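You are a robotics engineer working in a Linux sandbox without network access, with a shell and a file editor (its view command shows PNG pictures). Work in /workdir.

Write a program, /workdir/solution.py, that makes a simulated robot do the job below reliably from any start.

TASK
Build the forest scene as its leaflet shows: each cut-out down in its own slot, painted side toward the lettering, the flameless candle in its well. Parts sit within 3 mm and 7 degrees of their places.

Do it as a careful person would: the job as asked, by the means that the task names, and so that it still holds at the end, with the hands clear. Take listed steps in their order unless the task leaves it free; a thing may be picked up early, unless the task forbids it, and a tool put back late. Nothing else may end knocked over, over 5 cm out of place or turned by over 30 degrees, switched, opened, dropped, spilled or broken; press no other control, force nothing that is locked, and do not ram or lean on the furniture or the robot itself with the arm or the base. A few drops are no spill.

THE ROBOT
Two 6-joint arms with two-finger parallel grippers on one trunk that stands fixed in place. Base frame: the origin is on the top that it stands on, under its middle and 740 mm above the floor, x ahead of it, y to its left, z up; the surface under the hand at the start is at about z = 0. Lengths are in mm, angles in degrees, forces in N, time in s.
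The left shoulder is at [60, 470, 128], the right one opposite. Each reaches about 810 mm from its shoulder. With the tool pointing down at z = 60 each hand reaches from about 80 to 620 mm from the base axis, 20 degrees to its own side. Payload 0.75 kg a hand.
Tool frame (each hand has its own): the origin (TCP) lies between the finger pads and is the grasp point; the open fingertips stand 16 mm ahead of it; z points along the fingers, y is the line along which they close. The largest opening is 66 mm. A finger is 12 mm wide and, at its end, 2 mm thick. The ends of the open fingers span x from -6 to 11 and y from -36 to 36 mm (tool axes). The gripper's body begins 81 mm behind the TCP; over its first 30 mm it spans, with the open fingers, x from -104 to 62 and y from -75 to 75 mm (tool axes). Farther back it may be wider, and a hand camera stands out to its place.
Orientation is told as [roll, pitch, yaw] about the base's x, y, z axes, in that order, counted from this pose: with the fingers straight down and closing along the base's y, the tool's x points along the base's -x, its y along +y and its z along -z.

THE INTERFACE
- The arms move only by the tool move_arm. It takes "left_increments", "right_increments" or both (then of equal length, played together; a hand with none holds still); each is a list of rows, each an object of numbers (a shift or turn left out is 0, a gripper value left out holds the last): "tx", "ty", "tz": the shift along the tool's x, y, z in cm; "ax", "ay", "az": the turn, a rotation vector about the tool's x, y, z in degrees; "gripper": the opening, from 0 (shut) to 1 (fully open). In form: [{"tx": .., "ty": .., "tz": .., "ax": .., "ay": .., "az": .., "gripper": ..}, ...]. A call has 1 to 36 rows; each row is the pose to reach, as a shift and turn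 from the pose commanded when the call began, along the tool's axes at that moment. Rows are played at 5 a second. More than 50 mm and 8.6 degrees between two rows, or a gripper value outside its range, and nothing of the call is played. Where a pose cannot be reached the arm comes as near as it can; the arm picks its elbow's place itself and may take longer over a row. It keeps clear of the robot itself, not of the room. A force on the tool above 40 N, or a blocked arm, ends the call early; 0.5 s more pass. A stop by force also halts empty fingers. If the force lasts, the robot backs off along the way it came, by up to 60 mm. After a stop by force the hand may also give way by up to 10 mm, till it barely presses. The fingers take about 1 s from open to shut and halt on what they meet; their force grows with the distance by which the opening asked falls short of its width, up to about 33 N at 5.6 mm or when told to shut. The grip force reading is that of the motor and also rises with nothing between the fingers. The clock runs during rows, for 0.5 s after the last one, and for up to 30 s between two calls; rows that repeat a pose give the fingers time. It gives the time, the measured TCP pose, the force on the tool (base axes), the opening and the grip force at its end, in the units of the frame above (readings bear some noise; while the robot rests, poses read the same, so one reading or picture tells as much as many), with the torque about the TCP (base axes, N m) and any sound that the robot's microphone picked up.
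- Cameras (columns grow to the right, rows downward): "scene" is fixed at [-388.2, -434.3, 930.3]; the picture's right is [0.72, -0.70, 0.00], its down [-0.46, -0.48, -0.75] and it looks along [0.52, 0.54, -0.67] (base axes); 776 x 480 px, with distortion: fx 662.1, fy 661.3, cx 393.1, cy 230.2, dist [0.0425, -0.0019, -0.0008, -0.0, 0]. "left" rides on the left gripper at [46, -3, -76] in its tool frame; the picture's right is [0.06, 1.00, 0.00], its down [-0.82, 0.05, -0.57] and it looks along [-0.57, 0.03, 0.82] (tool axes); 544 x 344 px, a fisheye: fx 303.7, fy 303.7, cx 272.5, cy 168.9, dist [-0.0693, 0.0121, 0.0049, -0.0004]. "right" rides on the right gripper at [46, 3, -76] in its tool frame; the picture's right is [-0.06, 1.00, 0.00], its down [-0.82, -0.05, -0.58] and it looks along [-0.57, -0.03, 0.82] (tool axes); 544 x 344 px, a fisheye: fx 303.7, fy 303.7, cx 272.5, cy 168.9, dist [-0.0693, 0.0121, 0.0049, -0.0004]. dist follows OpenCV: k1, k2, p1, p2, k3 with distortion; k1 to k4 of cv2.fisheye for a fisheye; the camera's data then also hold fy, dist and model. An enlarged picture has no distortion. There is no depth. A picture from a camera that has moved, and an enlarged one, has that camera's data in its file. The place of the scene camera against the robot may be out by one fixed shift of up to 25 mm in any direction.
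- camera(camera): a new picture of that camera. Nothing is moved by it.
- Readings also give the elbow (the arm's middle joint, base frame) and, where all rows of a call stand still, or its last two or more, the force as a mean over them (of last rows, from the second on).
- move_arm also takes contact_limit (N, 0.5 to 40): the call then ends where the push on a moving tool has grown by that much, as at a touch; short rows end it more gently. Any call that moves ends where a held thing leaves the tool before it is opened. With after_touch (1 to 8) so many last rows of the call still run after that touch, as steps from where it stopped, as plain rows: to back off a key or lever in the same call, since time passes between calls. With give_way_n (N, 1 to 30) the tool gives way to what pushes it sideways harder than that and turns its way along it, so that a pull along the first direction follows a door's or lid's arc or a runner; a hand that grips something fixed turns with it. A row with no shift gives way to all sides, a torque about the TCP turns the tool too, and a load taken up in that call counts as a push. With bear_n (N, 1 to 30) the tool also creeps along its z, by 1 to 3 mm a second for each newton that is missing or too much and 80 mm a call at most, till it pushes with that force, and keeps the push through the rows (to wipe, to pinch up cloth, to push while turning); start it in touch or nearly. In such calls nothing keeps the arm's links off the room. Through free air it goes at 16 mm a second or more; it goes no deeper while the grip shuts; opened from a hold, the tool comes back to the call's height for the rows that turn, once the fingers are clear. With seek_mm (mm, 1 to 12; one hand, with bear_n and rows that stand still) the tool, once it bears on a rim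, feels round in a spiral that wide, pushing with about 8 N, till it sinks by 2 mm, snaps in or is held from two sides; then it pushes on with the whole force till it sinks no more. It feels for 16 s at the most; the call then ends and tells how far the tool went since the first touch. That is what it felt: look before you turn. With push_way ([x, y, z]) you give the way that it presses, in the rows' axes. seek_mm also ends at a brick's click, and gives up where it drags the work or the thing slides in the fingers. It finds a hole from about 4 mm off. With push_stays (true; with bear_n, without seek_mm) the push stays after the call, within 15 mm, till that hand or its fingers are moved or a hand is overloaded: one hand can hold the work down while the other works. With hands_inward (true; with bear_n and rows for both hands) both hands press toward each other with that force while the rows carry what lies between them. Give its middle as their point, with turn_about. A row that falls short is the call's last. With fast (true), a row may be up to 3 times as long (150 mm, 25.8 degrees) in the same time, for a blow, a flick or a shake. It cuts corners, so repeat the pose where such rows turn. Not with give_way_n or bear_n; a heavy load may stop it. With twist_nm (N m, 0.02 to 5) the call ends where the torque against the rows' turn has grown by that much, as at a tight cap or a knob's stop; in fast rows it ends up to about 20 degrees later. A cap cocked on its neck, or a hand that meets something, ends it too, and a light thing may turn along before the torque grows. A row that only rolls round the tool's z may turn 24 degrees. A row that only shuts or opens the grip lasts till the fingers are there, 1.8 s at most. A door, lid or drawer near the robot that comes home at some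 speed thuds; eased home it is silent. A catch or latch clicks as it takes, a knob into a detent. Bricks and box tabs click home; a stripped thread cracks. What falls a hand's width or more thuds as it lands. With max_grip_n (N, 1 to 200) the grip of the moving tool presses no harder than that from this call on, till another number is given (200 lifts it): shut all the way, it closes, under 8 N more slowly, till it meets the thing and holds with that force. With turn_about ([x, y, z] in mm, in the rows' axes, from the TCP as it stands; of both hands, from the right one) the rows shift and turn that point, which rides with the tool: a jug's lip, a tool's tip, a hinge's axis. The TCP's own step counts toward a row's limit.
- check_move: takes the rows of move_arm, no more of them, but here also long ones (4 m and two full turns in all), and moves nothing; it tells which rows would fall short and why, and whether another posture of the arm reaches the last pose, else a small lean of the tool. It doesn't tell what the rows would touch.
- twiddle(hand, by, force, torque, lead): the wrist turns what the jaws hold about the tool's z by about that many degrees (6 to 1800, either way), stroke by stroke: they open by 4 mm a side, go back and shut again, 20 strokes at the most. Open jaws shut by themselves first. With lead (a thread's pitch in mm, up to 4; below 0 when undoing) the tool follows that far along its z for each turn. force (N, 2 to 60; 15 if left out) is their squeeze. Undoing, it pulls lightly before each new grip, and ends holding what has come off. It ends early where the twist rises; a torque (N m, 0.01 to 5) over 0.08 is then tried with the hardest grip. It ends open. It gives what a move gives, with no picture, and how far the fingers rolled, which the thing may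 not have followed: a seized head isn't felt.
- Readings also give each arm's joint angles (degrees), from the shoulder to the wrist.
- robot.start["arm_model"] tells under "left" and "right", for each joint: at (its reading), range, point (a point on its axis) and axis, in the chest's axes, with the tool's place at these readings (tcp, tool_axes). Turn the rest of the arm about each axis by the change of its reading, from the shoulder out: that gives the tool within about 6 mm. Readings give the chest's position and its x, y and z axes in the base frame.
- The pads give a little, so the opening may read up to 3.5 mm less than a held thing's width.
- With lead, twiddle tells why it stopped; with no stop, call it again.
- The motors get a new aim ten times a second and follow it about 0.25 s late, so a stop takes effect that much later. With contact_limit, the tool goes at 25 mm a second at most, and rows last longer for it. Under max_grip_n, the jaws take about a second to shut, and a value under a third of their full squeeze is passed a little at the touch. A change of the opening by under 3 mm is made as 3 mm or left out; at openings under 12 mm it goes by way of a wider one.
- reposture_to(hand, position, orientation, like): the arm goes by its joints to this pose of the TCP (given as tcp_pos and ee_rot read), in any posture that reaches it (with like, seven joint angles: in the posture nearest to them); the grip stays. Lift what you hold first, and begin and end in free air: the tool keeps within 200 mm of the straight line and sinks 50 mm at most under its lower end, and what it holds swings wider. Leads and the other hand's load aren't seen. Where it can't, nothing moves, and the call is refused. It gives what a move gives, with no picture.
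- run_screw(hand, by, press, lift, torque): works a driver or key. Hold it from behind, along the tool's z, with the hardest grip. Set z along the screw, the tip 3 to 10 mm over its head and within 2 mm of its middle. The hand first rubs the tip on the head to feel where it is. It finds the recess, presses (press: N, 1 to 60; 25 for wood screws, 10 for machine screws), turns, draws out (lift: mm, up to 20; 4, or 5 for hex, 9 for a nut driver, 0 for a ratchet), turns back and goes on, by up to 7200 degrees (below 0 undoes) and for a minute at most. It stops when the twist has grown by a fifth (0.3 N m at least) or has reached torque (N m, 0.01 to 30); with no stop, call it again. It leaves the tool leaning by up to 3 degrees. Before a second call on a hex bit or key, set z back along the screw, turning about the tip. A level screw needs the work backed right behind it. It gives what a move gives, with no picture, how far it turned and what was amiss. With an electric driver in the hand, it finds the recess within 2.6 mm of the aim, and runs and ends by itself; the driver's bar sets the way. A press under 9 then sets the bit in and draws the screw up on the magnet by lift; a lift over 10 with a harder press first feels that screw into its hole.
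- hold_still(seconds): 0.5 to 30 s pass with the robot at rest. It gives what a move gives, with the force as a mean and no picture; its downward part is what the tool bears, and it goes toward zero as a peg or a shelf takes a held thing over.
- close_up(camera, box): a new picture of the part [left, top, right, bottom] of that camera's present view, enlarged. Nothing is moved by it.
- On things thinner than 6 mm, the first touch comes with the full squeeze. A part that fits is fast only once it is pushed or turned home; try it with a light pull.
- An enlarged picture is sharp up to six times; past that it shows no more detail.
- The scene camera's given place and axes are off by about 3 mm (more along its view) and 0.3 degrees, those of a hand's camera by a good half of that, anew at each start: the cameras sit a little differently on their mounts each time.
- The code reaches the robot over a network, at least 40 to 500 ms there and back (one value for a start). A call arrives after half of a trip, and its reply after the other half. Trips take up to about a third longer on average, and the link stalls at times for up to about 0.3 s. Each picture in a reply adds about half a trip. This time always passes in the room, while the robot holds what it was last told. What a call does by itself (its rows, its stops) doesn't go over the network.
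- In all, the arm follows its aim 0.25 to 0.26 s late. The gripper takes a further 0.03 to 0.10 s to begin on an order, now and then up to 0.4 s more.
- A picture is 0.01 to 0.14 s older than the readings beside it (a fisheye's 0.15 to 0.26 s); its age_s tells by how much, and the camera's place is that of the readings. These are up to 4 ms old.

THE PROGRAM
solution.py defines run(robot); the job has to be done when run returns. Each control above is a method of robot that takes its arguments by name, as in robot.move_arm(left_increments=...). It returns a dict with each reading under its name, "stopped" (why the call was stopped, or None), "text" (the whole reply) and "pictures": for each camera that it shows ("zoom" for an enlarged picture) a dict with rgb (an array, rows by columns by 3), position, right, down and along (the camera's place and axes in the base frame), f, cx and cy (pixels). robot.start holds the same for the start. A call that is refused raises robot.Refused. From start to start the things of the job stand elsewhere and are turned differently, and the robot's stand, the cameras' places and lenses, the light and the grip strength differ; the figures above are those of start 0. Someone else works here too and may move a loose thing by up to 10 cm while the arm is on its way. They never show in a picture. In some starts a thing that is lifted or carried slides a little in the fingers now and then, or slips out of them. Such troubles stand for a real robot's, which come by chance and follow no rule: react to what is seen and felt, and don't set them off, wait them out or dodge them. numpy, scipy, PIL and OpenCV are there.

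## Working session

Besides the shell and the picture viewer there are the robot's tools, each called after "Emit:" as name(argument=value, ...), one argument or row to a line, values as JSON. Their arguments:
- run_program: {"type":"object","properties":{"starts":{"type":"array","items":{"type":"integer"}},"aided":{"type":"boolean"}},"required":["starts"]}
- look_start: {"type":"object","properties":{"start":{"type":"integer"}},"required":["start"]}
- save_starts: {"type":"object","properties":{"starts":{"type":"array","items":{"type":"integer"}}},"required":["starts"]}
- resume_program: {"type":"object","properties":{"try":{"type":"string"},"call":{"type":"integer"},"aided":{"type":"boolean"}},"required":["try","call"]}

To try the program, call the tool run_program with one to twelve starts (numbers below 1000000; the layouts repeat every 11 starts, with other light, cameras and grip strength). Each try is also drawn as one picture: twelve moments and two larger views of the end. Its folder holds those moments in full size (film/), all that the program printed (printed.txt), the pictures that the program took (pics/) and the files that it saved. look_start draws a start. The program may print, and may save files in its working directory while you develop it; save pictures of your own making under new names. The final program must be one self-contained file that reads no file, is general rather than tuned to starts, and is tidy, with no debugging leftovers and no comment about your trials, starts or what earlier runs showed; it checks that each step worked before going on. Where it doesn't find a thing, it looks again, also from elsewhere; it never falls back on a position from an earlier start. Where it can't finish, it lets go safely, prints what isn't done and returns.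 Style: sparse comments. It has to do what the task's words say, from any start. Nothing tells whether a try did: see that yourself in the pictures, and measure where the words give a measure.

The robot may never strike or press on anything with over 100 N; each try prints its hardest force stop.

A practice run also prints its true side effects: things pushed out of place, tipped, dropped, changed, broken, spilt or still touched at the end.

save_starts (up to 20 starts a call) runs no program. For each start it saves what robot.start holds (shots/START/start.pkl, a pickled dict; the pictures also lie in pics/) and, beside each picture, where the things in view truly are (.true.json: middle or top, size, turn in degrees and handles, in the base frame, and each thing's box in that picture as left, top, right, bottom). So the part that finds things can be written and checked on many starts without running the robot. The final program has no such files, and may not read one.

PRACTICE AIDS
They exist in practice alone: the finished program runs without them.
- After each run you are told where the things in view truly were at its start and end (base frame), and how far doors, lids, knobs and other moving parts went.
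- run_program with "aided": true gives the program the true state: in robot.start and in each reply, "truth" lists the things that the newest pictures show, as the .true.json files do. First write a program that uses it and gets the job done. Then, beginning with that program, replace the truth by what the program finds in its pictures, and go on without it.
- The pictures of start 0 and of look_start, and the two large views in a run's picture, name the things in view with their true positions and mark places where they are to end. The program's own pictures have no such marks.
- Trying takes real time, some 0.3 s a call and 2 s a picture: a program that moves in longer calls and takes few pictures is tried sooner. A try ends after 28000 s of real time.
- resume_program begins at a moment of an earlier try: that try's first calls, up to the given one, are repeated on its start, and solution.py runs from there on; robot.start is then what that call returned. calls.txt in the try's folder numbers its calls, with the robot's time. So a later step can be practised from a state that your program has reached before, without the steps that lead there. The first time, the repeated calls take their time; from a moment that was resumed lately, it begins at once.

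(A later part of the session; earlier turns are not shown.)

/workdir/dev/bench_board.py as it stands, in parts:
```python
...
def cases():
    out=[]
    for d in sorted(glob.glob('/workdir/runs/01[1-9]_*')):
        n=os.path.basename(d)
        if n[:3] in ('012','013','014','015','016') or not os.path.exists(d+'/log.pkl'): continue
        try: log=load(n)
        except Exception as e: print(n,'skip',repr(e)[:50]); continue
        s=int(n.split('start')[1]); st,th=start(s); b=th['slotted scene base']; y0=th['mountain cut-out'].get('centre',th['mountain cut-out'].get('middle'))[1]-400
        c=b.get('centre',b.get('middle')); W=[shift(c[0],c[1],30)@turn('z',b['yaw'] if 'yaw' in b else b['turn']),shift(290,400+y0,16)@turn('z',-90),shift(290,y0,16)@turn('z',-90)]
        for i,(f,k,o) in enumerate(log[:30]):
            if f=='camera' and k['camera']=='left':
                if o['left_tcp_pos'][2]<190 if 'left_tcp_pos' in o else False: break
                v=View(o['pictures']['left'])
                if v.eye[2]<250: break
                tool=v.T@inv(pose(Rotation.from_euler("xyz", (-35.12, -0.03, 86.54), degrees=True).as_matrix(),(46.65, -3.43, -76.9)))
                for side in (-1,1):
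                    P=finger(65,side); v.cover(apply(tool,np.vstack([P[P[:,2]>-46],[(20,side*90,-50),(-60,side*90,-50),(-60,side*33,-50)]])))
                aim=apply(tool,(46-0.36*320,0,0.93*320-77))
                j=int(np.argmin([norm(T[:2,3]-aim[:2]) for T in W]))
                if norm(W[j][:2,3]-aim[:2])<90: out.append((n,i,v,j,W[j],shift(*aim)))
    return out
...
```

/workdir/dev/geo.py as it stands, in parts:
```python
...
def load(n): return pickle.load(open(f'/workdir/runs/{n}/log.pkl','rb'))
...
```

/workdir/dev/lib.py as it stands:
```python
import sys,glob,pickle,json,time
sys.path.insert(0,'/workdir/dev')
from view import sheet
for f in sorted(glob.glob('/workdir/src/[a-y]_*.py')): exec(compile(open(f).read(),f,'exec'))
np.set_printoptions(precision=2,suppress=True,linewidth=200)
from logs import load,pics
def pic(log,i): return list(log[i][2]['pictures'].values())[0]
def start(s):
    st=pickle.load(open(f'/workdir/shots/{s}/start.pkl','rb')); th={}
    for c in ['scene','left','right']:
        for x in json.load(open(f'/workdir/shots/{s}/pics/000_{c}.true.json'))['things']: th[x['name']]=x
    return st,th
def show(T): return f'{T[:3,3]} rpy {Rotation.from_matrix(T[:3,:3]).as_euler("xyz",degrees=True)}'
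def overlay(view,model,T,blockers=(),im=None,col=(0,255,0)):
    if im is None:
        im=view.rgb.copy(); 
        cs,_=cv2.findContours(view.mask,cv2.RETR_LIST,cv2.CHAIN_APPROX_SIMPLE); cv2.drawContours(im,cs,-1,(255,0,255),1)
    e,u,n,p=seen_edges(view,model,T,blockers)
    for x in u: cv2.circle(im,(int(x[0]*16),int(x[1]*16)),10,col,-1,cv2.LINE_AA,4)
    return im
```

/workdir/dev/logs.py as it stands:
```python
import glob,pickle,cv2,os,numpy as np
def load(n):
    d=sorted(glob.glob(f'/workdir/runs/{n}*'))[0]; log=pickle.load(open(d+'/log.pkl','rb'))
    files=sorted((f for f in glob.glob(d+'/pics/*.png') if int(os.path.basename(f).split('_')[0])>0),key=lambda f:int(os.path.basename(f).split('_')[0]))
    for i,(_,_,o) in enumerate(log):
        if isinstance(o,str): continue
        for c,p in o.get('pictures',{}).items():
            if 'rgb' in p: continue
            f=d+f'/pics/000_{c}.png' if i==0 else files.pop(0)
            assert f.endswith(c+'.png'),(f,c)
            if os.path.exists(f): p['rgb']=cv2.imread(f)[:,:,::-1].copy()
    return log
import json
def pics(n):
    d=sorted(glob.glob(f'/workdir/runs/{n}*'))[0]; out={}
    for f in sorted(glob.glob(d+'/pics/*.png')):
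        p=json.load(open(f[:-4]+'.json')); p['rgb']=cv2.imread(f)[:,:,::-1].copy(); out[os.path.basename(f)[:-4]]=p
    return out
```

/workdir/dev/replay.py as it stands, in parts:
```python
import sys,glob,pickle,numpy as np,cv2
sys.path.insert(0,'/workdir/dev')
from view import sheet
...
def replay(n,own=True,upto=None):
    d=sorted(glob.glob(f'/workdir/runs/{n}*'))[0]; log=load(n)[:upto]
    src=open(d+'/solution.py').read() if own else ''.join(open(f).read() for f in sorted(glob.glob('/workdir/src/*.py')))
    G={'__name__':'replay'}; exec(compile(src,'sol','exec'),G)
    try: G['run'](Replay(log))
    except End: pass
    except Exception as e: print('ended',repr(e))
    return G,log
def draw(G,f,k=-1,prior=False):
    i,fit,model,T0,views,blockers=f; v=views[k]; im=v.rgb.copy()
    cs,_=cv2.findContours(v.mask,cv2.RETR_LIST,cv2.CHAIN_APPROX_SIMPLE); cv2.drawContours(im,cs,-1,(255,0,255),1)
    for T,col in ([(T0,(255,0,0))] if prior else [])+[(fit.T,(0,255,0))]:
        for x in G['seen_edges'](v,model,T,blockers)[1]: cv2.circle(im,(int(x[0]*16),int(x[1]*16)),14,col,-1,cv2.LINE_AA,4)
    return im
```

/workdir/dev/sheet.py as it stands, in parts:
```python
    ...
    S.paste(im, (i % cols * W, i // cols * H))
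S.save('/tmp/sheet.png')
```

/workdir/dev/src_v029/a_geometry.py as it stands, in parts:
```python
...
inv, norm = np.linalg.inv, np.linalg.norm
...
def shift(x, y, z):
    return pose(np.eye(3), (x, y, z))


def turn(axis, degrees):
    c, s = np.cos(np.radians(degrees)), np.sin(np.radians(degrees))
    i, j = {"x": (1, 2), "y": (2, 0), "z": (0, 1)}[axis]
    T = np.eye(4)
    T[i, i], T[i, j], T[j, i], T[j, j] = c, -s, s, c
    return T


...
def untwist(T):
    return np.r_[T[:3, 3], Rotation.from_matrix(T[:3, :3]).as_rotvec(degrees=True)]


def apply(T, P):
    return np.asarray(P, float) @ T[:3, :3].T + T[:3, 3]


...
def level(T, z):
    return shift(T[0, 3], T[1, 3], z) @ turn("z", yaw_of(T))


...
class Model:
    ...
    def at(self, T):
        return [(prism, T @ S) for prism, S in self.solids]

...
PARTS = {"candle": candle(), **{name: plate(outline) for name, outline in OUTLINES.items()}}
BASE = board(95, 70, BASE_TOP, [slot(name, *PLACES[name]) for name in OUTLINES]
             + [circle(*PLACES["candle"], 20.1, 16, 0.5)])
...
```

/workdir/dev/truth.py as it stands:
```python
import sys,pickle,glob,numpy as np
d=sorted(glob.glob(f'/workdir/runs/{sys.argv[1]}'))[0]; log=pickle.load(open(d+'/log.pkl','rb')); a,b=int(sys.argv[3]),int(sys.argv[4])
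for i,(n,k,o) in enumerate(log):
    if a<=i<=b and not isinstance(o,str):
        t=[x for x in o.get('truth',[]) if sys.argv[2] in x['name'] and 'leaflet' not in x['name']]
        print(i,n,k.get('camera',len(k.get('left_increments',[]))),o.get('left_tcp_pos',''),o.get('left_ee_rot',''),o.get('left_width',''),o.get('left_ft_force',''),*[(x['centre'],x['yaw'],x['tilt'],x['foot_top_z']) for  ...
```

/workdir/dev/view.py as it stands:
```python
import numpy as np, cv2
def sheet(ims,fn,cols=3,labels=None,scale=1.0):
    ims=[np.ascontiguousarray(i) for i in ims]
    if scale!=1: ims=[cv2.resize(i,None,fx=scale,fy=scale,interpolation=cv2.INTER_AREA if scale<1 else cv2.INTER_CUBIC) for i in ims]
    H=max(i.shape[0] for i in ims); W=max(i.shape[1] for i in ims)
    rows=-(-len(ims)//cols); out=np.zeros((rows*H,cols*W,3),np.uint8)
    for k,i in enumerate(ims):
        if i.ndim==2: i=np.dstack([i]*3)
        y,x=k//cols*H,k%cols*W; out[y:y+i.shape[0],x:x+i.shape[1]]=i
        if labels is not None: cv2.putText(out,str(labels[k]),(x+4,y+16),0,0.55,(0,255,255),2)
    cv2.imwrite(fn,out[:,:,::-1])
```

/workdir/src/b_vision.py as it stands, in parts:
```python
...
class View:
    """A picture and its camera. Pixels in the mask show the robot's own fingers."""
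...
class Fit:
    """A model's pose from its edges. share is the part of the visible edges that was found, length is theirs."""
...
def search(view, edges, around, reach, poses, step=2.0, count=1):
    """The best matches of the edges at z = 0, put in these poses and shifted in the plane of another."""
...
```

```bash
cd /workdir && python3 dev/score.py 029 026; grep -h '==== forest' runs/029_*/debug.txt runs/026_*/debug.txt | cut -c1-80; grep -v '^   fit' runs/029_start21/debug.txt | sed 's/ base \[.*//; s/  */ /g; s/array//g' | grep -E 'review|====|TROUBLE' | head -12 | cut -c1-140
```

```text
026_start0 mou 139.1/81 can 0.5/0 for 0.6/0 fir 285.5/90 cab 0.0/0 moo 193.1/81 bea 0.6/1 |
026_start1 mou 0.6/0 can 0.9/0 for 0.6/0 fir 0.6/0 cab 42.7/90 moo 101.0/116 bea 226.5/90 | 45:mountain tilt 4 y -4.1 57:mountain tilt 1 y -0.5 180:base[113.0, 200.0]
026_start2 mou 142.2/90 can 356.9/31 for 262.6/0 fir 211.9/0 cab 253.0/0 moo 290.8/0 bea 131.9/7 |
026_start3 mou 1.0/0 can 273.9/0 for 0.4/0 fir 0.5/0 cab 132.7/90 moo 194.8/105 bea 53.5/0 |
026_start4 mou 0.5/0 can 87.4/0 for 205.0/95 fir 266.2/7 cab 0.2/0 moo 0.5/0 bea 244.2/90 |
026_start5 mou 203.4/69 can 0.2/0 for 327.6/0 fir 1.0/0 cab 152.3/90 moo 1.2/0 bea 1.5/0 |
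026_start6 mou 224.0/90 can 1.1/0 for 142.1/70 fir 77.0/90 cab 0.9/0 moo 0.3/0 bea 177.2/90 |
026_start7 mou 0.5/0 can 0.9/0 for 155.1/62 fir 256.1/7 cab 1.9/4 moo 99.9/43 bea 0.3/0 | 79:mountain tilt 4 y 4.6 203:mountain tilt 0 y -0.4 224:cabin tilt 4 y -1.7
029_start16 mou 0.8/0 can 0.2/0 for 1.1/0 fir 0.4/0 cab 0.7/0 moo 1.2/0 bea 0.8/1 |
029_start17 mou 1.0/0 can 0.2/0 for 0.8/0 fir 1.1/0 cab 0.9/0 moo 0.9/0 bea 0.4/0 | 86:mountain tilt 4 y 4.3 103:mountain tilt 0 y 0.0 104:mountain tilt 2 y -2.1 105:mountain tilt 0 y 0.0
029_start18 mou 0.5/0 can 0.6/0 for 1.1/0 fir 0.4/0 cab 0.4/0 moo 0.9/0 bea 0.3/0 | 85:mountain tilt 3 y -2.6 86:mountain tilt 0 y 0.2
029_start19 mou 1.0/0 can 1.3/0 for 0.5/0 fir 0.7/0 cab 0.4/0 moo 1.0/0 bea 1.3/0 | 45:mountain tilt 4 y -4.8 46:mountain tilt 0 y -0.3
029_start20 mou 0.9/0 can 0.3/0 for 0.3/0 fir 1.1/0 cab 0.6/0 moo 1.3/0 bea 1.0/1 |
029_start21 mou 0.5/0 can 0.6/0 for 0.6/0 fir 0.8/0 cab 0.7/0 moo 0.5/0 bea 1.3/0 | 158:mountain tilt 4 y -4.4 171:mountain tilt 1 y -1.2
029_start22 mou 0.3/0 can 1.5/0 for 0.6/0 fir 0.6/0 cab 1.0/0 moo 0.4/0 bea 0.9/0 |
029_start23 mou 0.4/0 can 0.6/0 for 0.6/0 fir 0.4/0 cab 0.6/0 moo 0.5/0 bea 0.9/0 |
029_start24 mou 1.1/0 can 0.3/0 for 0.5/0 fir 1.0/0 cab 0.3/0 moo 0.6/0 bea 0.8/0 | 49:mountain tilt 3 y -3.0 94:mountain tilt 1 y -1.0
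029_start25 mou 0.8/0 can 1.5/0 for 1.1/0 fir 1.0/0 cab 0.9/0 moo 0.7/0 bea 0.5/0 |
029_start26 mou 1.3/0 can 0.6/0 for 0.9/0 fir 1.1/0 cab 1.5/0 moo 0.5/0 bea 0.6/0 |
[85] ==== forest grasp [-21.51   0.00  84.72] [  0.00 -27.00   0.00] cpu 0.9 F [
[110] ==== forest grasp [-21.51   0.00  84.72] [  0.00 -27.00   0.00] cpu 0.9 F 
[139] ==== forest grasp [-21.51   0.00  84.72] [  0.00 -27.00   0.00] cpu 1.0 F 
[84] ==== forest grasp [-21.51   0.00  84.72] [  0.00 -27.00   0.00] cpu 1.0 F [
[115] ==== forest grasp [-21.51   0.00  84.72] [  0.00 -27.00   0.00] cpu 0.5 F 
[84] ==== forest grasp [-45.80   0.00  68.53] [  0.00  18.00 180.00] cpu 1.0 F [
[99] ==== forest grasp [-21.51   0.00  84.72] [  0.00 -27.00   0.00] cpu 0.5 F [
[85] ==== forest grasp [-21.51   0.00  84.72] [  0.00 -27.00   0.00] cpu 1.0 F [
[101] ==== forest grasp [-21.51   0.00  84.72] [  0.00 -27.00   0.00] cpu 1.0 F 
[93] ==== forest grasp [-45.80   0.00  68.53] [  0.00  18.00 180.00] cpu 0.9 F [
[92] ==== forest grasp [-21.51   0.00  84.72] [  0.00 -27.00   0.00] cpu 0.9 F [
[82] ==== forest grasp [-21.51   0.00  76.72] [  0.00 -27.00   0.00] cpu 0.2 F [
[111] ==== forest grasp [-21.51   0.00  84.72] [  0.00 -27.00   0.00] cpu 0.4 F 
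[82] ==== forest grasp [-45.80   0.00  68.53] [  0.00  18.00 180.00] cpu 0.3 F [
[81] ==== forest grasp [-21.51   0.00  84.72] [  0.00 -27.00   0.00] cpu 0.4 F [
[92] ==== forest grasp [-18.79   0.00  76.45] [  0.00  -9.00   0.00] cpu 0.3 F [
[80] ==== forest grasp [-18.79   0.00  76.45] [  0.00  -9.00   0.00] cpu 0.4 F [
[89] ==== forest grasp [-18.79   0.00  76.45] [  0.00  -9.00   0.00] cpu 0.4 F [
[98] ==== forest grasp [-21.51   0.00  84.72] [  0.00 -27.00   0.00] cpu 0.3 F [
[17] ==== mountain grasp [ 3.50 0.00 92.00] [ 0.00 0.00 0.00] cpu 0.6 F [9, -5, 6] 
[49] review seen mountain 0.84 [ 0.90 -0.40 3.37 0.59 -2.80 0.89] F [1, -1, 8] T -3 0 foot -13 tilt 6
[52] ==== candle grasp [ 6.45 0.00 29.58] [ 0.00 24.00 0.00] cpu 2.4 F [-5, 20, -7] 
[83] review seen mountain 0.86 [ 0.58 -0.14 3.57 0.37 -2.94 0.84] F [-8, 10, -5] T -4 1 foot -13 tilt 6
[84] review seen candle 0.64 [ 0.55 0.69 -1.85 0.16 2.82 -0.01] F [-8, 10, -5] T -1 -0 foot -12 tilt 0
[84] ==== forest grasp [-45.80 0.00 68.53] [ 0.00 18.00 180.00] cpu 1.0 F [-8, 10, -5] 
[127] review seen mountain 0.87 [ -3.07 -0.06 5.76 0.19 -5.78 0.20] F [8, -12, 6] T -4 1 foot -13 tilt 6
[128] review seen candle 0.65 [ -0.73 -0.17 1.28 0.61 -0.11 0.00] F [8, -12, 6] T -1 -0 foot -12 tilt 0
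[129] review seen forest 0.92 [ -0.02 0.39 -0.02 -0.58 -0.18 0.27] F [8, -12, 6] T -1 -0 foot -12 tilt 0
[129] ==== mountain grasp [ 3.50 0.00 108.00] [ 0.00 0.00 0.00] cpu 0.6 F [8, -12, 6] 
[163] review seen mountain 0.86 [ -0.05 -4.65 -0.12 3.80 0.07 0.07] F [1, -2, 8] T -1 -4 foot -12 tilt 4
[164] review seen candle 0.65 [ -0.53 -0.25 1.12 0.44 -0.18 0.00] F [1, -2, 8] T -1 -0 foot -12 tilt 0
```

```bash
cd /workdir && grep -v '^   fit' runs/029_start21/debug.txt | sed 's/ base \[.*//; s/  */ /g; s/array//g' | awk -F'[][]' '($2>=18 && $2<=49)' | cut -c1-140; python3 dev/truth.py 029_start21 mountain 33 47; echo; grep -v '^   fit' runs/031_start30/debug.txt | sed 's/ base \[.*//; s/  */ /g; s/array//g' | awk -F'[][]' '($2>=306 && $2<=376)' | grep -v -E 'hold |board |review seen (mou|can|for|fir|cab)' | cut -c1-140
```

```text
[23] pinched 5.2 [ 0.95 -0.80 0.94 0.11 0.16 0.03] F [1, 0, 5] 
[28] gauge seen 0.95 1.0 [ 0.55 -0.00 0.27 -0.00 0.12 0.00] F [-5, 8, -6] T -67 -159 foot 167 tilt 0
[31] board base 0.88 F [6, -14, 7] 
[34] hold 0.96 [ -0.00 0.09 0.00 -0.03 0.00 -0.02] F [1, -2, 8] 
[34] at 18 [ 2.42 -1.11 18.56 -0.23 -0.17 -0.34] F [1, -2, 8] T 4 -3 foot 23 tilt 4
[37] hold 0.98 [ -0.00 0.09 0.00 -0.03 0.00 -0.03] F [0, -2, 6] 
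[37] seen [ 0.09 -0.28 3.24 -0.21 0.29 -0.11] F [0, -2, 6] T 2 -2 foot 8 tilt 4
[38] push [ 0.17 -0.32 -0.82 0.04 -0.03 0.15] F [-1, 4, 1] 
[39] push [ -1.87 1.74 0.23 0.43 0.07 0.11] F [3, -15, -1] 
[40] push [ 0.61 0.50 -0.13 0.31 -0.01 -0.11] F [-4, 13, -5] 
[42] hold 0.97 [ 0.00 0.08 0.00 -0.04 0.00 -0.04] F [-4, 13, -5] 
[43] push [ -2.92 0.09 1.79 0.17 0.63 0.20] F [2, 1, 9] 
[43] home seen [ -2.92 0.09 1.79 0.17 0.63 0.20] F [2, 1, 9] T -4 -2 foot -13 tilt 6
[48] board base 0.72 F [1, -1, 8] 
[49] review seen mountain 0.84 [ 0.90 -0.40 3.37 0.59 -2.80 0.89] F [1, -1, 8] T -3 0 foot -13 tilt 6
33 camera left     ([113.0, 153.0, 129.0], 117.0, 4, [53.0, 205.0])
34 close_up left     ([113.0, 153.0, 129.0], 117.0, 4, [53.0, 205.0])
35 move_arm 6 [99.3, 149.7, 135.6] [5.5, 5.9, 116.6] 5.2 [0.1, -2.1, 6.3] ([113.0, 151.0, 114.0], 117.0, 4, [38.0, 190.0])
36 camera left     ([113.0, 151.0, 114.0], 117.0, 4, [38.0, 190.0])
37 close_up left     ([113.0, 151.0, 114.0], 117.0, 4, [38.0, 190.0])
38 move_arm 8 [100.2, 149.5, 126.3] [5.7, 5.6, 117.0] 5.2 [-1.3, 3.8, 1.2] ([113.0, 151.0, 105.0], 118.0, 4, [29.0, 181.0])
39 move_arm 6 [96.8, 153.0, 127.6] [6.1, 5.7, 117.0] 5.2 [3.3, -14.7, -0.6] ([110.0, 155.0, 106.0], 118.0, 4, [30.0, 182.0])
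40 move_arm 7 [100.1, 147.5, 121.4] [6.1, 1.0, 116.4] 5.2 [-3.9, 13.1, -4.9] ([113.0, 151.0, 100.0], 117.0, 2, [28.0, 172.0])
41 camera left     ([113.0, 151.0, 100.0], 117.0, 2, [28.0, 172.0])
42 close_up left     ([113.0, 151.0, 100.0], 117.0, 2, [28.0, 172.0])
43 move_arm 7 [103.0, 142.9, 115.6] [6.0, 1.6, 116.8] 5.2 [1.5, 0.6, 9.0] ([115.0, 146.0, 95.0], 117.0, 6, [17.0, 173.0])
44 move_arm 4 [102.3, 142.4, 113.8] [6.1, 1.2, 116.8] 12.2 [-0.3, -2.2, 4.9] ([113.0, 146.0, 95.0], 117.0, 6, [17.0, 173.0])
45 move_arm 13 [103.4, 143.6, 194.4] [6.5, 1.1, 115.9] 12.2 [-0.7, 0.1, -10.2] ([113.0, 146.0, 95.0], 117.0, 6, [17.0, 173.0])
46 move_arm 26 [237.7, 209.6, 203.8] [3.9, -3.6, -154.8] 65.9 [0.6, -1.4, 7.6] ([113.0, 146.0, 95.0], 117.0, 6, [17.0, 173.0])
47 camera left     ([113.0, 146.0, 95.0], 117.0, 6, [17.0, 173.0])

[306] ==== moose grasp [ 15.50 0.00 56.00] [ 0.00 0.00 0.00] cpu 1.3 F [0, -2, 6] 
[312] pinched 5.5 [ 0.06 0.74 0.67 -0.24 -0.08 0.08] F [1, -2, 5] 
[317] gauge seen 0.88 1.0 0.04304691 [ 0.55 -0.00 -0.45 -0.00 -0.45 0.00] F [9, -14, 9] T -58 39 foot 203 tilt 1
[322] gauge seen 0.73 0.91 0.92337227 [ 40.39 -0.00 -36.89 -0.00 7.22 -0.00] F [4, -7, -1] T -36 50 foot 199 tilt 6
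[329] at 18 [ -0.89 -2.76 22.36 0.39 0.19 0.81] F [1, -1, 6] T 7 -3 foot 23 tilt 1
[334] seen [ -0.18 -0.33 2.47 -0.31 0.09 0.07] F [-1, 0, 4] T 7 -0 foot 3 tilt 1
[335] push [ -1.53 0.91 3.42 0.08 0.28 0.02] F [0, -3, 14] 
[336] push [ -1.66 -1.43 3.41 -0.10 0.38 0.05] F [-5, 10, 5] 
[337] push [ -1.49 2.77 3.47 0.48 0.68 0.06] F [6, -11, 2] 
[337] TROUBLE the moose does not find its seat F [6, -11, 2] 
[343] gauge seen 0.84 1.0 0.2019322 [ 9.52 -0.07 -3.97 -0.09 -12.46 0.00] F [-9, 12, -10] T -55 39 foot 195 tilt 14
[348] gauge seen 0.49 0.9 1.5047928 [ 1.48 -0.01 -10.06 0.16 21.07 0.00] F [-6, 10, -8] T -37 51 foot 193 tilt 18
[355] at 18 [ 0.56 -1.62 22.38 -0.07 -0.22 0.27] F [0, 0, 7] T 6 -1 foot 25 tilt 6
[359] seen [ -0.64 -0.35 3.14 -0.12 0.04 -0.01] F [0, 0, 7] T 5 -0 foot 6 tilt 6
[360] push [ -0.21 -0.12 0.64 -0.02 0.12 -0.04] F [-1, -1, 7] 
[361] push [ -1.12 -0.57 1.89 0.02 0.48 0.06] F [9, -8, -1] 
[362] push [ -0.55 0.43 2.53 -0.22 0.26 -0.17] F [-6, 7, 2] 
[365] push [ -3.80 0.97 7.61 0.26 1.39 -0.18] F [1, 1, 16] 
[365] home seen [ -3.80 0.97 7.61 0.26 1.39 -0.18] F [1, 1, 16] T -1 1 foot -12 tilt 14
[376] review seen moose 0.8 [ -3.37 -0.20 4.73 0.23 -13.72 -0.19] F [-8, 6, -6] T -1 -0 foot -12 tilt 14
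[376] ==== moose grasp [ 17.80 0.00 54.53] [ 0.00 18.00 0.00] cpu 0.6 F [-8, 6, -6] 
```

```bash
cd /workdir && for d in runs/029_* runs/030_* runs/027_*; do grep -E '====|\] seen |\] push' $d/debug.txt | python3 -c "
import sys,re
name='';out=[];last=None
for l in sys.stdin:
    if '====' in l: name=l.split('====')[1].split()[0]; continue
    if ' seen ' in l:
        m=re.search(r'foot (-?\d+)',l); v=[float(x) for x in re.findall(r'-?\d+\.\d+',l)]
        last=m and f'{name[:3]} {int(m[1])-v[2]:+.0f}'
    elif last: out.append(last); last=None
print('$d'[5:],*out[:8])
"; done; grep -E 'fit\[(31|34|37|42)\] (base|model)' runs/029_start21/debug.txt | tail -6 | cut -c1-200;  grep -E 'offset' runs/029_start21/debug.txt | tail -1 | cut -c1-200
```

```text
029_start16 mou -0 can -0 for -0 fir -3 cab -0 moo -1 bea +1
029_start17 mou -0 can -1 for -0 fir -3 cab -1 moo -1 bea -1
029_start18 mou -4 mou +1 can -3 for -11 for -7 fir -3 cab -0 moo -1
029_start19 mou +2 can -1 for -3 fir -12 fir -2 cab -1 moo -1 bea -4
029_start20 mou +2 can +0 for +0 fir -2 cab -0 moo +1 bea -1
029_start21 mou +5 can -1 for +1 mou +5 fir -2 cab -0 moo -0 bea -1
029_start22 mou -1 can -0 for +0 fir -3 cab -1 moo -1 bea +0
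029_start23 mou -5 can -1 for -4 fir -3 cab +1 moo -0 bea +1
029_start24 mou +4 can +0 for -1 fir -4 cab -3 moo -0 bea -1
029_start25 mou -1 can -0 for -1 fir -5 cab -7 moo -0 bea -1
029_start26 mou +0 can -0 for +0 fir -2 cab -0 moo -1 bea +0
030_start10 mou +5 can -1 fir -2 cab -0
030_start6 mou -5 can -0 fir -2 cab +0 moo -12 moo -0 bea -0
030_start7 mou +0 can -3 for -5 cab -16 cab -15 cab -20 cab -14 cab -18
030_start8 mou +5 can -2 for -1 fir -2 cab +0 cab -2 moo +0 bea -1
027_start0 mou -11 mou +0 can -1 for +1 fir -2 cab -0 bea -1
027_start1 mou -1 can -0 for -0 fir -12 fir -2 cab -0 moo -1 bea -2
027_start2 mou +3 can -0 for -8 fir -4 cab +0 moo +1 bea -1
027_start3 mou +0 can -1 for -1 fir -3 cab +0 moo -1
027_start4 for -17 fir -16 moo -24 bea -15
027_start5 mou -0 can -1 for -0 fir -5 cab +0 moo -1 bea -2
   fit[31] base     share 0.93 len  999 moved [ -0.10   0.18   0.04   0.08  -0.29   0.11] at [161.00 180.70  29.08] [  0.91  -0.42 117.46]
   fit[31] base     share 0.93 len  999 moved [ -0.10   0.18   0.04   0.09  -0.30   0.11] at [161.00 180.70  29.08] [  0.92  -0.43 117.46]
   fit[31] base     share 0.93 len  999 moved [ -0.09   0.19   0.03   0.08  -0.28   0.11] at [160.99 180.70  29.08] [  0.90  -0.42 117.46]
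   fit[34] base     share 0.86 len  636 moved [ -2.18   1.21   2.93   0.17  -0.13  -0.05] at [160.99 178.22  32.01] [  1.08  -0.54 117.41]
   fit[37] base     share 0.87 len  611 moved [ -0.05   0.18   0.25   0.05  -0.03   0.01] at [160.85 178.08  32.26] [  1.12  -0.57 117.42]
   fit[42] base     share 0.87 len  579 moved [ -0.21   0.22  -0.14   0.10  -0.02  -0.03] at [160.75 177.80  32.12] [  1.23  -0.59 117.39]
[17] offset [ -0.00   0.35  -0.13  -4.40   2.54   2.79] ['[160.67 178.51  30.00] [  0.00   0.00 117.31]', '[283.61 408.67  16.00] [  0.00   0.00 -89.59]', '[293.43   8.58  16.00] [  0.00   0.00 -89.79
```

```bash
cd /workdir && cat > /tmp/ov.py <<'E'
import sys; sys.path.insert(0,'/workdir/dev')
from replay import *
G,log=replay(sys.argv[1],upto=int(sys.argv[2])+1)
f=[f for f in G['DBG']['fits'] if f[0]==int(sys.argv[2]) and f[2] is G['BASE']][-1]
ims=[draw(G,f,0),draw(G,f,1)]
ims=[cv2.resize(im,None,fx=620/im.shape[0],fy=620/im.shape[0],interpolation=cv2.INTER_CUBIC) for im in ims]
cv2.imwrite('/tmp/sheet.png',np.hstack(ims)[:,:,::-1])
print(np.sqrt(np.diag(f[1].cov)))
E
(ulimit -v 3000000; timeout 400 python3 /tmp/ov.py 029_start21 37)
```

```text
diverged at 38 move_arm
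[  0.17   0.11   0.41   0.22   0.21   0.12]
```

View /tmp/sheet.png

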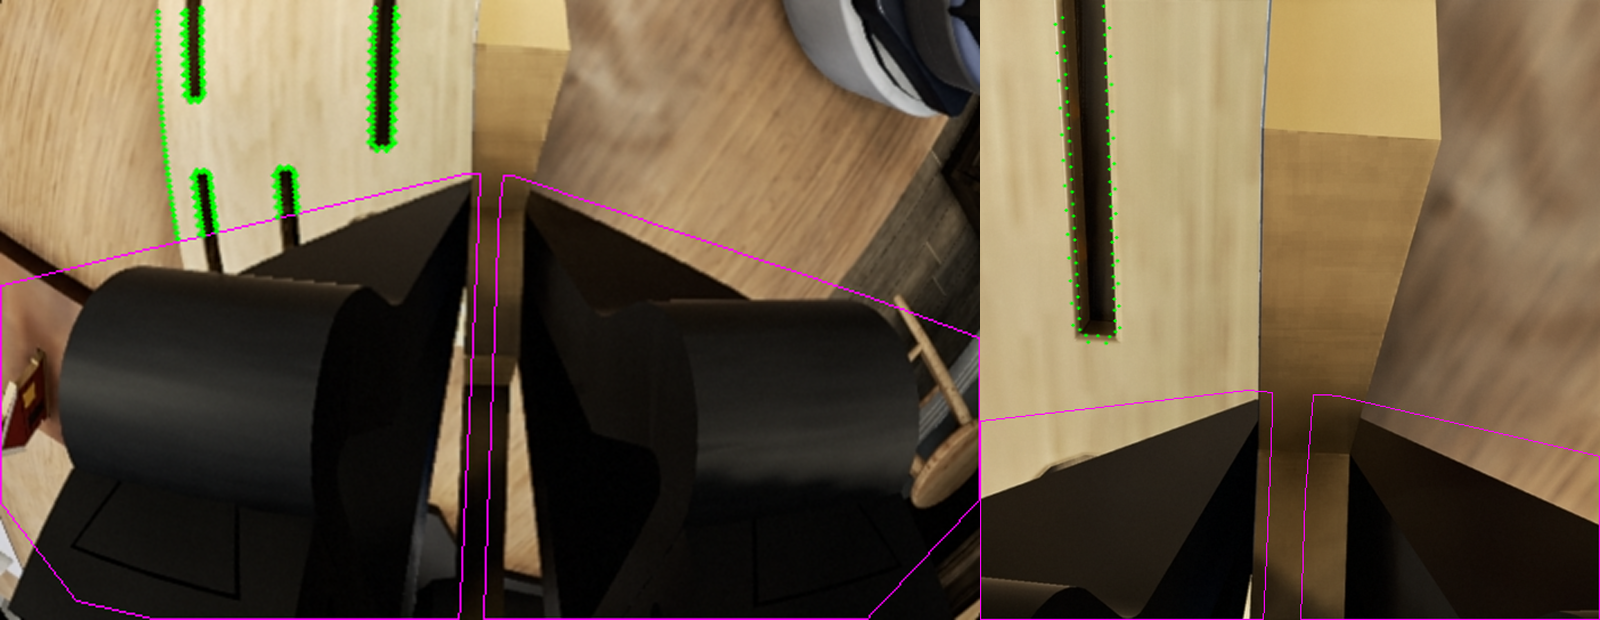

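```bash
cd /workdir && python3 dev/truth.py 029_start21 mountain 18 34 | cut -c1-150; grep -E 'fit\[(19|2[0-8])\] ' runs/029_start21/debug.txt | awk '!s[$1 $2]++ || 1' | cut -c1-170 | awk '{k=$1 $2; last[k]=$0; if(!(k in seen)){seen[k]=++n; ord[n]=k}} END{for(i=1;i<=n;i++) print last[ord[i]]}'; for s in 029_start21 029_start24 030_start10 030_start8 029_start23 030_start6 029_start16 029_start17 029_start22 029_start25 029_start26; do grep -E '==== mountain|\] seen ' runs/$s/debug.txt | head -2 | sed 's/  */ /g; s/ F \[[^]]*\]//' | tr '\n' ' ' | cut -c1-200; grep offset runs/$s/debug.txt | tail -1 | cut -c13-56; done
```

```text
18 move_arm 23 [372.9, 390.3, 180.4] [2.0, -4.7, -91.6] 31.8 [1.1, -0.8, 7.4] ([375.0, 400.0, 77.0], -90.0, 0, [6.0, 148.0])
19 camera left     ([375.0, 400.0, 77.0], -90.0, 0, [6.0, 148.0])
20 move_arm 9 [373.0, 394.2, 105.8] [1.6, -4.4, -91.2] 24.1 [3.1, -0.8, 8.1] ([375.0, 400.0, 77.0], -90.0, 0, [6.0, 148.0])
21 camera left     ([375.0, 400.0, 77.0], -90.0, 0, [6.0, 148.0])
22 move_arm 3 [373.0, 394.1, 97.7] [1.6, -4.4, -91.2] 24.1 [2.6, -1.4, 8.1] ([375.0, 400.0, 77.0], -90.0, 0, [6.0, 148.0])
23 move_arm 4 [373.0, 394.1, 97.6] [1.6, -4.4, -90.8] 5.2 [0.6, 0.0, 5.0] ([374.0, 400.0, 77.0], -90.0, 0, [6.0, 148.0])
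24 move_arm 8 [372.8, 394.2, 127.9] [1.4, -4.5, -91.1] 5.2 [0.5, 0.0, -10.6] ([374.0, 400.0, 107.0], -90.0, 0, [36.0, 178.0])
25 move_arm 33 [273.8, 154.6, 290.1] [4.6, -1.8, 176.5] 5.2 [-4.6, 7.7, -5.7] ([284.0, 161.0, 269.0], -180.0, 0, [197.0, 340.0])
26 camera right     ([284.0, 161.0, 269.0], -180.0, 0, [197.0, 340.0])
27 close_up right     ([284.0, 161.0, 269.0], -180.0, 0, [197.0, 340.0])
28 close_up right     ([284.0, 161.0, 269.0], -180.0, 0, [197.0, 340.0])
29 move_arm 14 [165.8, 151.2, 279.5] [5.1, 0.8, 135.8] 5.2 [6.3, -14.0, 7.4] ([179.0, 156.0, 258.0], 139.0, 1, [187.0, 329.0])
30 camera left     ([179.0, 156.0, 258.0], 139.0, 1, [187.0, 329.0])
31 close_up left     ([179.0, 156.0, 258.0], 139.0, 1, [187.0, 329.0])
32 move_arm 18 [99.1, 151.5, 150.2] [5.5, 5.5, 116.1] 5.2 [0.6, -2.0, 7.8] ([113.0, 153.0, 129.0], 117.0, 4, [53.0, 205.0])
33 camera left     ([113.0, 153.0, 129.0], 117.0, 4, [53.0, 205.0])
34 close_up left     ([113.0, 153.0, 129.0], 117.0, 4, [53.0, 205.0])
   fit[19] model    share 0.82 len 1058 moved [ -2.47  -1.11  -1.32  -0.48  -0.26  -0.30] at [282.47 411.13  14.68] [ -0.48  -0.26 -89.89]
   fit[21] model    share 0.81 len  948 moved [  0.03  -0.03   0.43   0.09   0.02  -0.08] at [282.44 411.10  15.11] [ -0.39  -0.25 -89.97]
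   fit[27] mountain share 0.93 len  651 moved [ -0.02  -0.45  -0.05  -0.95   0.02   0.27] at [256.92 176.10 235.10] [ -4.55   0.79 -176.85]
   fit[28] mountain share 0.95 len  651 moved [  0.02  -0.25  -0.07  -0.34  -0.05   0.19] at [256.93 175.57 235.23] [ -4.51   0.80 -176.93]
   fit[28] model    share 1.00 len  116 moved [ -0.01  -0.00  -0.07  -0.00  -0.04   0.00] at [253.29 168.16 326.62] [-175.49  -0.68   3.08]
[17] ==== mountain grasp [ 3.50 0.00 92.00] [ 0.00 0.00 0.00] cpu 0.6  [37] seen [ 0.09 -0.28 3.24 -0.21 0.29 -0.11] T 2 -2 foot 8 tilt 4 base [160.0, 173.0] 117.0 
[ -0.00   0.35  -0.13  -4.40   2.54   2.79] 
[17] ==== mountain grasp [ 3.50 0.00 92.00] [ 0.00 0.00 0.00] cpu 0.5  [42] seen [ -0.74 0.25 1.95 -0.19 0.02 -0.10] T 1 -2 foot 6 tilt 5 base [169.0, 214.0] -179.0 
[  0.00   0.52  -0.12  -2.60   1.77  -0.25] 
[17] ==== mountain grasp [ 3.50 0.00 92.00] [ 0.00 0.00 0.00] cpu 0.5  [42] seen [ -1.29 0.33 2.49 0.14 0.56 -0.35] T 2 -2 foot 7 tilt 5 base [160.0, 173.0] 117.0 
[  0.00   0.28  -0.07  -4.42   2.50   2.36] 
[17] ==== mountain grasp [ 3.50 0.00 92.00] [ 0.00 0.00 0.00] cpu 0.5  [41] seen [ 0.86 -1.03 0.43 0.10 0.05 0.04] T 2 -3 foot 5 tilt 5 base [199.0, 203.0] 150.0 
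[  0.00   0.03  -0.01   0.73  -1.51   1.17] 
[17] ==== mountain grasp [ 3.50 0.00 92.00] [ 0.00 0.00 0.00] cpu 0.6  [38] seen [ 0.61 -0.67 2.69 0.18 -0.22 0.20] T -2 -1 foot -2 tilt 4 base [115.0, 198.0] 147.0 
[  0.00   0.40   0.00  -2.71  -1.24   3.61] 
[17] ==== mountain grasp [ 3.50 0.00 92.00] [ 0.00 0.00 0.00] cpu 0.5  [37] seen [ -0.26 0.07 2.01 -0.73 0.31 -0.33] T -1 1 foot -3 tilt 5 base [136.0, 209.0] -50.0 
[  0.00  -0.05  -0.07   1.34  -1.97  -0.48] 
[17] ==== mountain grasp [ 3.50 0.00 92.00] [ 0.00 0.00 0.00] cpu 0.5  [40] seen [ 0.42 0.22 2.32 -0.21 -0.04 0.09] T 4 2 foot 2 tilt 5 base [98.0, 176.0] -50.0 
[ -0.00   0.28  -0.20  -2.68  -1.44  -0.04] 
[17] ==== mountain grasp [ 3.50 0.00 92.00] [ 0.00 0.00 0.00] cpu 0.5  [38] seen [ 0.28 0.14 2.13 -0.33 0.12 0.14] T 4 1 foot 2 tilt 5 base [136.0, 209.0] -50.0 
[ -0.00   0.04  -0.15   1.27  -1.79  -0.36] 
[17] ==== mountain grasp [ 3.50 0.00 92.00] [ 0.00 0.00 0.00] cpu 0.5  [40] seen [ -0.73 0.15 1.57 -0.23 -0.09 -0.03] T -4 0 foot 1 tilt 5 base [186.0, 163.0] -34.0 
[  0.00  -0.24   0.25   1.37  -0.99   2.34] 
[19] ==== mountain grasp [ -3.50 0.00 92.00] [ 0.00 0.00 180.00] cpu 0.7  [42] seen [ -0.30 -0.86 3.49 0.05 0.25 -0.12] T -3 -0 foot 5 tilt 5 base [130.0, 184.0] 105.0 
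[ -0.00   0.13   0.06  -3.47  -0.65   0.15] 
[17] ==== mountain grasp [ 3.50 0.00 92.00] [ 0.00 0.00 0.00] cpu 0.5  [42] seen [ 0.76 -0.78 0.74 -0.29 0.49 -0.17] T 3 -1 foot 1 tilt 5 base [177.0, 212.0] -38.0 
[ -0.00   0.31  -0.08   0.15   0.35   2.25] 
```

```bash
cd /workdir && cat > dev/cap_mou.py <<'E'
"""Captures the base fits of the first insertion (mountain) with the truth."""
import sys,re; sys.path.insert(0,'/workdir/dev')
from replay import *
out=[]
for run in sys.argv[2:]:
    L=open(f'/workdir/runs/{run}/debug.txt').read()
    i=int(re.search(r'\[(\d+)\] push',L)[1])
    G,log=replay(run,upto=i)
    F=G['DBG']['fits']; rows=[]
    for k,f in enumerate(F):
        if f[2] is G['BASE'] and len(f[4])==2:
            part=F[k-1][1].T
            t={}
            for n,kk,o in log[:f[0]+1]:
                for x in o.get('truth',[]): t[x['name']]=x
            rows.append(dict(run=run,i=f[0],T0=f[3],T=f[1].T,part=part,base=t['slotted scene base'],mou=t['mountain cut-out'],
                views=[(v.data,v.T,v.mask) for v in f[4]]))
    out.append(rows)
pickle.dump(out,open(sys.argv[1],'wb'))
E
(ulimit -v 3000000; timeout 550 python3 dev/cap_mou.py dev/data/mou_a.pkl 029_start16 029_start17 029_start19 029_start20 029_start21 029_start22 031_start27 >/dev/null & timeout 550 python3 dev/cap_mou.py dev/data/mou_b.pkl 029_start24 029_start25 029_start26 030_start10 030_start8 030_start7 031_start30 > /dev/null; wait); ls -la dev/data/mou*
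```

```text
-rw-r--r-- 1 agent agent 27080645 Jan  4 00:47 dev/data/mou_a.pkl
-rw-r--r-- 1 agent agent 34817543 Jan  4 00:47 dev/data/mou_b.pkl
```

```bash
cd /workdir && cat > dev/bench_mou.py <<'E'
exec(open('/workdir/dev/lib.py').read())
D=pickle.load(open('/workdir/dev/data/mou_a.pkl','rb'))+pickle.load(open('/workdir/dev/data/mou_b.pkl','rb'))
def views(r):
    out=[]
    for data,T,mask in r['views']:
        v=View(data); v.T=T; v.mask=mask; out.append(v)
    return out
def err(r,T):
    B=shift(*r['base']['centre'][:2],30)@turn('z',r['base']['yaw'])
    return apply(inv(B),r['mou']['centre'])-apply(inv(T)@r['part'],(0,0,71))
def f(v): return '['+' '.join('%4.1f'%x for x in v)+']'
if __name__=='__main__':
  for rows in D:
    r=rows[0]; V=views(r); bl=PARTS['mountain'].at(r['part']); alt=[]
    for j in (-5,0,5):
        fit=Fit(BASE,r['T0'],V,bl,(3,.5),(1.5,.7,.3,.15),r['T']@shift(0,-0.45*j*-1*-1*-1,j)); alt.append(f(err(r,fit.T))+' %.2f'%fit.share)
    print(r['run'][:3],r['run'][9:].ljust(2),'%4d'%r['base']['yaw'],'prior',f(err(r,r['T0'])),'fit',f(err(r,r['T'])),'last',f(err(rows[-1],rows[-1]['T'])),'|',*alt)
E
timeout 400 python3 dev/bench_mou.py
```

```text
029 16  -50 prior [-0.2  3.3 -0.0] fit [ 0.6  2.4  0.6] last [ 0.6  1.5  1.0] | [ 0.7  2.4  0.6] 0.79 [ 0.6  2.4  0.5] 0.79 [ 0.8  2.5  0.4] 0.79
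029 17  -50 prior [ 1.0  2.6 -0.8] fit [ 1.3  1.7  0.7] last [ 1.3  0.8  1.4] | [ 1.3  1.7  0.7] 0.78 [ 1.3  1.7  0.7] 0.78 [ 1.3  1.7  0.7] 0.78
029 19  150 prior [ 0.8 -4.8  1.8] fit [-0.8 -3.1  2.8] last [-0.8 -2.9  2.6] | [-0.8 -3.1  2.7] 0.83 [-0.8 -3.1  2.7] 0.84 [-0.8 -3.1  2.8] 0.83
029 20   81 prior [ 0.1  0.4  1.3] fit [ 0.5 -0.4  2.8] last [ 0.7 -0.1  3.3] | [ 0.5 -0.3  2.6] 0.88 [ 0.5 -0.4  2.8] 0.88 [ 0.5 -0.3  2.6] 0.88
029 21  117 prior [ 1.2 -3.4  1.7] fit [-1.2 -2.5  4.8] last [-1.3 -2.1  4.8] | [-1.2 -2.5  4.8] 0.86 [-1.2 -2.5  4.8] 0.86 [-1.2 -2.5  4.8] 0.86
029 22  -34 prior [-0.9  2.6 -0.9] fit [-1.0  0.8 -0.5] last [-0.3 -0.2  0.4] | [-1.0  0.8 -0.5] 0.87 [-1.0  0.8 -0.6] 0.87 [-1.0  0.8 -0.5] 0.87
031 27  -50 prior [ 0.1  2.8 -0.3] fit [ 0.9  2.9 -2.1] last [ 0.9  2.1 -0.7] | [ 1.0  2.9 -2.1] 0.80 [ 1.0  2.9 -2.1] 0.79 [ 1.0  2.9 -2.1] 0.80
029 24 -179 prior [ 0.1 -4.3  1.1] fit [-0.2 -2.2  4.6] last [-0.9 -2.5  4.4] | [-0.3 -2.2  4.6] 0.82 [-0.2 -2.2  4.6] 0.81 [-0.2 -2.2  4.6] 0.82
029 25  105 prior [ 0.9 -2.8  2.0] fit [ 0.0 -0.4  1.3] last [ 0.1 -0.8  1.0] | [ 0.0 -0.4  1.3] 0.87 [ 0.0 -0.4  1.3] 0.87 [ 0.0 -0.4  1.3] 0.87
029 26  -38 prior [ 0.5  3.2 -0.1] fit [-0.5  0.6 -0.8] last [-0.9  0.3  1.3] | [-0.5  0.7 -0.9] 0.82 [-0.5  0.6 -0.8] 0.82 [-0.5  0.7 -0.9] 0.82
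030 10  117 prior [ 1.6 -4.2  1.6] fit [-0.7 -2.6  4.5] last [-0.4 -2.3  4.3] | [-0.8 -2.6  4.5] 0.86 [-0.7 -2.6  4.5] 0.87 [-0.7 -2.6  4.5] 0.87
030 8   150 prior [ 0.8 -5.4  1.1] fit [-0.7 -4.2  2.8] last [-1.1 -2.6  4.6] | [-0.7 -4.1  2.8] 0.84 [-0.7 -4.2  2.8] 0.84 [-0.7 -4.2  2.8] 0.84
030 7   -53 prior [-0.3  2.0 -0.7] fit [ 0.3 -0.1 -0.2] last [-0.3 -0.2  0.7] | [ 0.3 -0.1 -0.2] 0.82 [ 0.3 -0.1 -0.1] 0.82 [ 0.3 -0.1 -0.1] 0.82
031 30  150 prior [ 0.0 -2.9  0.8] fit [ 0.0 -0.8  2.1] last [-0.3 -1.2  1.9] | [ 0.0 -0.8  2.1] 0.85 [-0.0 -0.8  2.1] 0.85 [-0.0 -0.8  2.1] 0.86
```

```bash
cd /workdir && cat > /tmp/b2.py <<'E'
__name__='x'; exec(open('/workdir/dev/bench_mou.py').read())
for rows in D:
    r=rows[0]; V=views(r); bl=PARTS['mountain'].at(r['part']); alt=[]
    for vs,lo in ((V,(3,.5)),(V,(6,3)),(V[:1],(6,3)),(V,(3,3,0.3,1,1,0.5))):
        fit=Fit(BASE,r['T0'],vs,bl,lo); alt.append(f(err(r,fit.T))+f(untwist(inv(r['T0'])@fit.T)[3:5]))
    print(r['run'][9:].ljust(2),'%4d'%r['base']['yaw'],f(untwist(inv(level(r['T0'],30))@r['T0'])[3:5]),*alt)
E
timeout 400 python3 /tmp/b2.py
```

```text
16  -50 [-1.2 -0.6] [ 0.6  2.4  0.6][ 0.6  0.6] [ 0.1 -0.1  6.0][ 2.6  0.8] [-1.3 -2.3  8.1][ 3.8  0.2] [ 1.4  2.3  0.6][ 0.6  0.9]
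17  -50 [-0.9 -0.2] [ 1.3  1.7  0.7][ 0.6  0.3] [ 5.7 -1.8  5.3][ 2.8  2.7] [ 0.7 -1.3  1.9][ 1.9  0.1] [ 0.7 -0.7  0.6][ 1.4 -0.0]
19  150 [ 1.5 -0.0] [-0.8 -3.1  2.8][-0.3 -0.3] [-1.1 -2.5  1.7][-0.7 -0.5] [-1.7 -2.2  2.7][-0.6 -0.6] [-0.7 -2.2  1.0][-1.0 -0.4]
20   81 [ 0.2 -0.2] [ 0.5 -0.4  2.8][ 0.5 -0.1] [-0.8 -1.5  5.1][ 1.3 -0.6] [-0.3 -1.1  2.3][ 0.6 -0.6] [ 0.4  0.2  1.7][ 0.1 -0.3]
21  117 [ 0.9 -0.4] [-1.2 -2.5  4.8][ 0.2 -0.1] [-2.4 -3.8  7.5][ 1.2 -0.5] [-2.1 -3.9  6.1][ 0.9 -0.5] [ 0.1 -0.4  0.6][-1.4  0.2]
22  -34 [-1.1 -0.2] [-1.0  0.8 -0.5][ 0.9  0.0] [-1.9 -0.1  1.3][ 1.6 -0.1] [-2.2 -0.6  1.5][ 1.8 -0.3] [-1.4  0.3  0.4][ 1.3 -0.0]
27  -50 [-1.3 -0.6] [ 0.9  2.9 -2.1][-0.3  0.4] [-0.1 -2.4  5.0][ 2.9  0.5] [ 0.8 -1.5  2.8][ 2.2  0.6] [ 0.8 -1.1  1.6][ 1.8  0.6]
24 -179 [ 1.6 -0.2] [-0.2 -2.2  4.6][ 0.2 -0.3] [-1.8 -3.6  7.4][ 1.2 -0.9] [-2.9 -3.9  7.3][ 1.3 -1.3] [ 0.9  0.2  0.0][-1.6 -0.2]
25  105 [ 1.2  0.4] [ 0.0 -0.4  1.3][-1.1 -0.3] [-0.2  0.0  1.0][-1.3 -0.5] [ 0.2 -1.3  2.5][-0.6 -0.3] [-0.2 -0.0  1.0][-1.3 -0.4]
26  -38 [-1.0 -0.4] [-0.5  0.6 -0.8][ 0.9  0.1] [-1.3 -1.0  2.9][ 2.3  0.0] [-2.6 -1.4  2.7][ 2.4 -0.5] [-1.1 -0.4  1.6][ 1.8  0.0]
10  117 [ 0.8 -0.3] [-0.7 -2.6  4.5][-0.0  0.0] [-1.0 -3.1  5.4][ 0.3 -0.1] [-0.8 -3.1  3.5][-0.1 -0.1] [ 0.5 -0.5  0.4][-1.6  0.2]
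8   150 [ 1.7 -0.1] [-0.7 -4.2  2.8][-0.2 -0.3] [-1.5 -4.1  2.8][-0.3 -0.7] [-1.7 -4.1  4.2][ 0.0 -0.7] [-0.2 -2.7  0.2][-1.2 -0.3]
7   -53 [-0.7 -0.3] [ 0.3 -0.1 -0.2][ 0.8  0.1] [-1.6 -2.5  5.7][ 2.9 -0.4] [-1.6 -2.7  5.5][ 2.9 -0.4] [ 0.2 -0.4  0.4][ 1.1  0.1]
30  150 [ 0.0  0.5] [ 0.0 -0.8  2.1][-0.2 -0.3] [ 0.0 -0.5  1.6][-0.4 -0.4] [-0.2 -1.5  1.3][-0.1 -0.5] [ 0.6  0.2  0.1][-1.0 -0.3]
```

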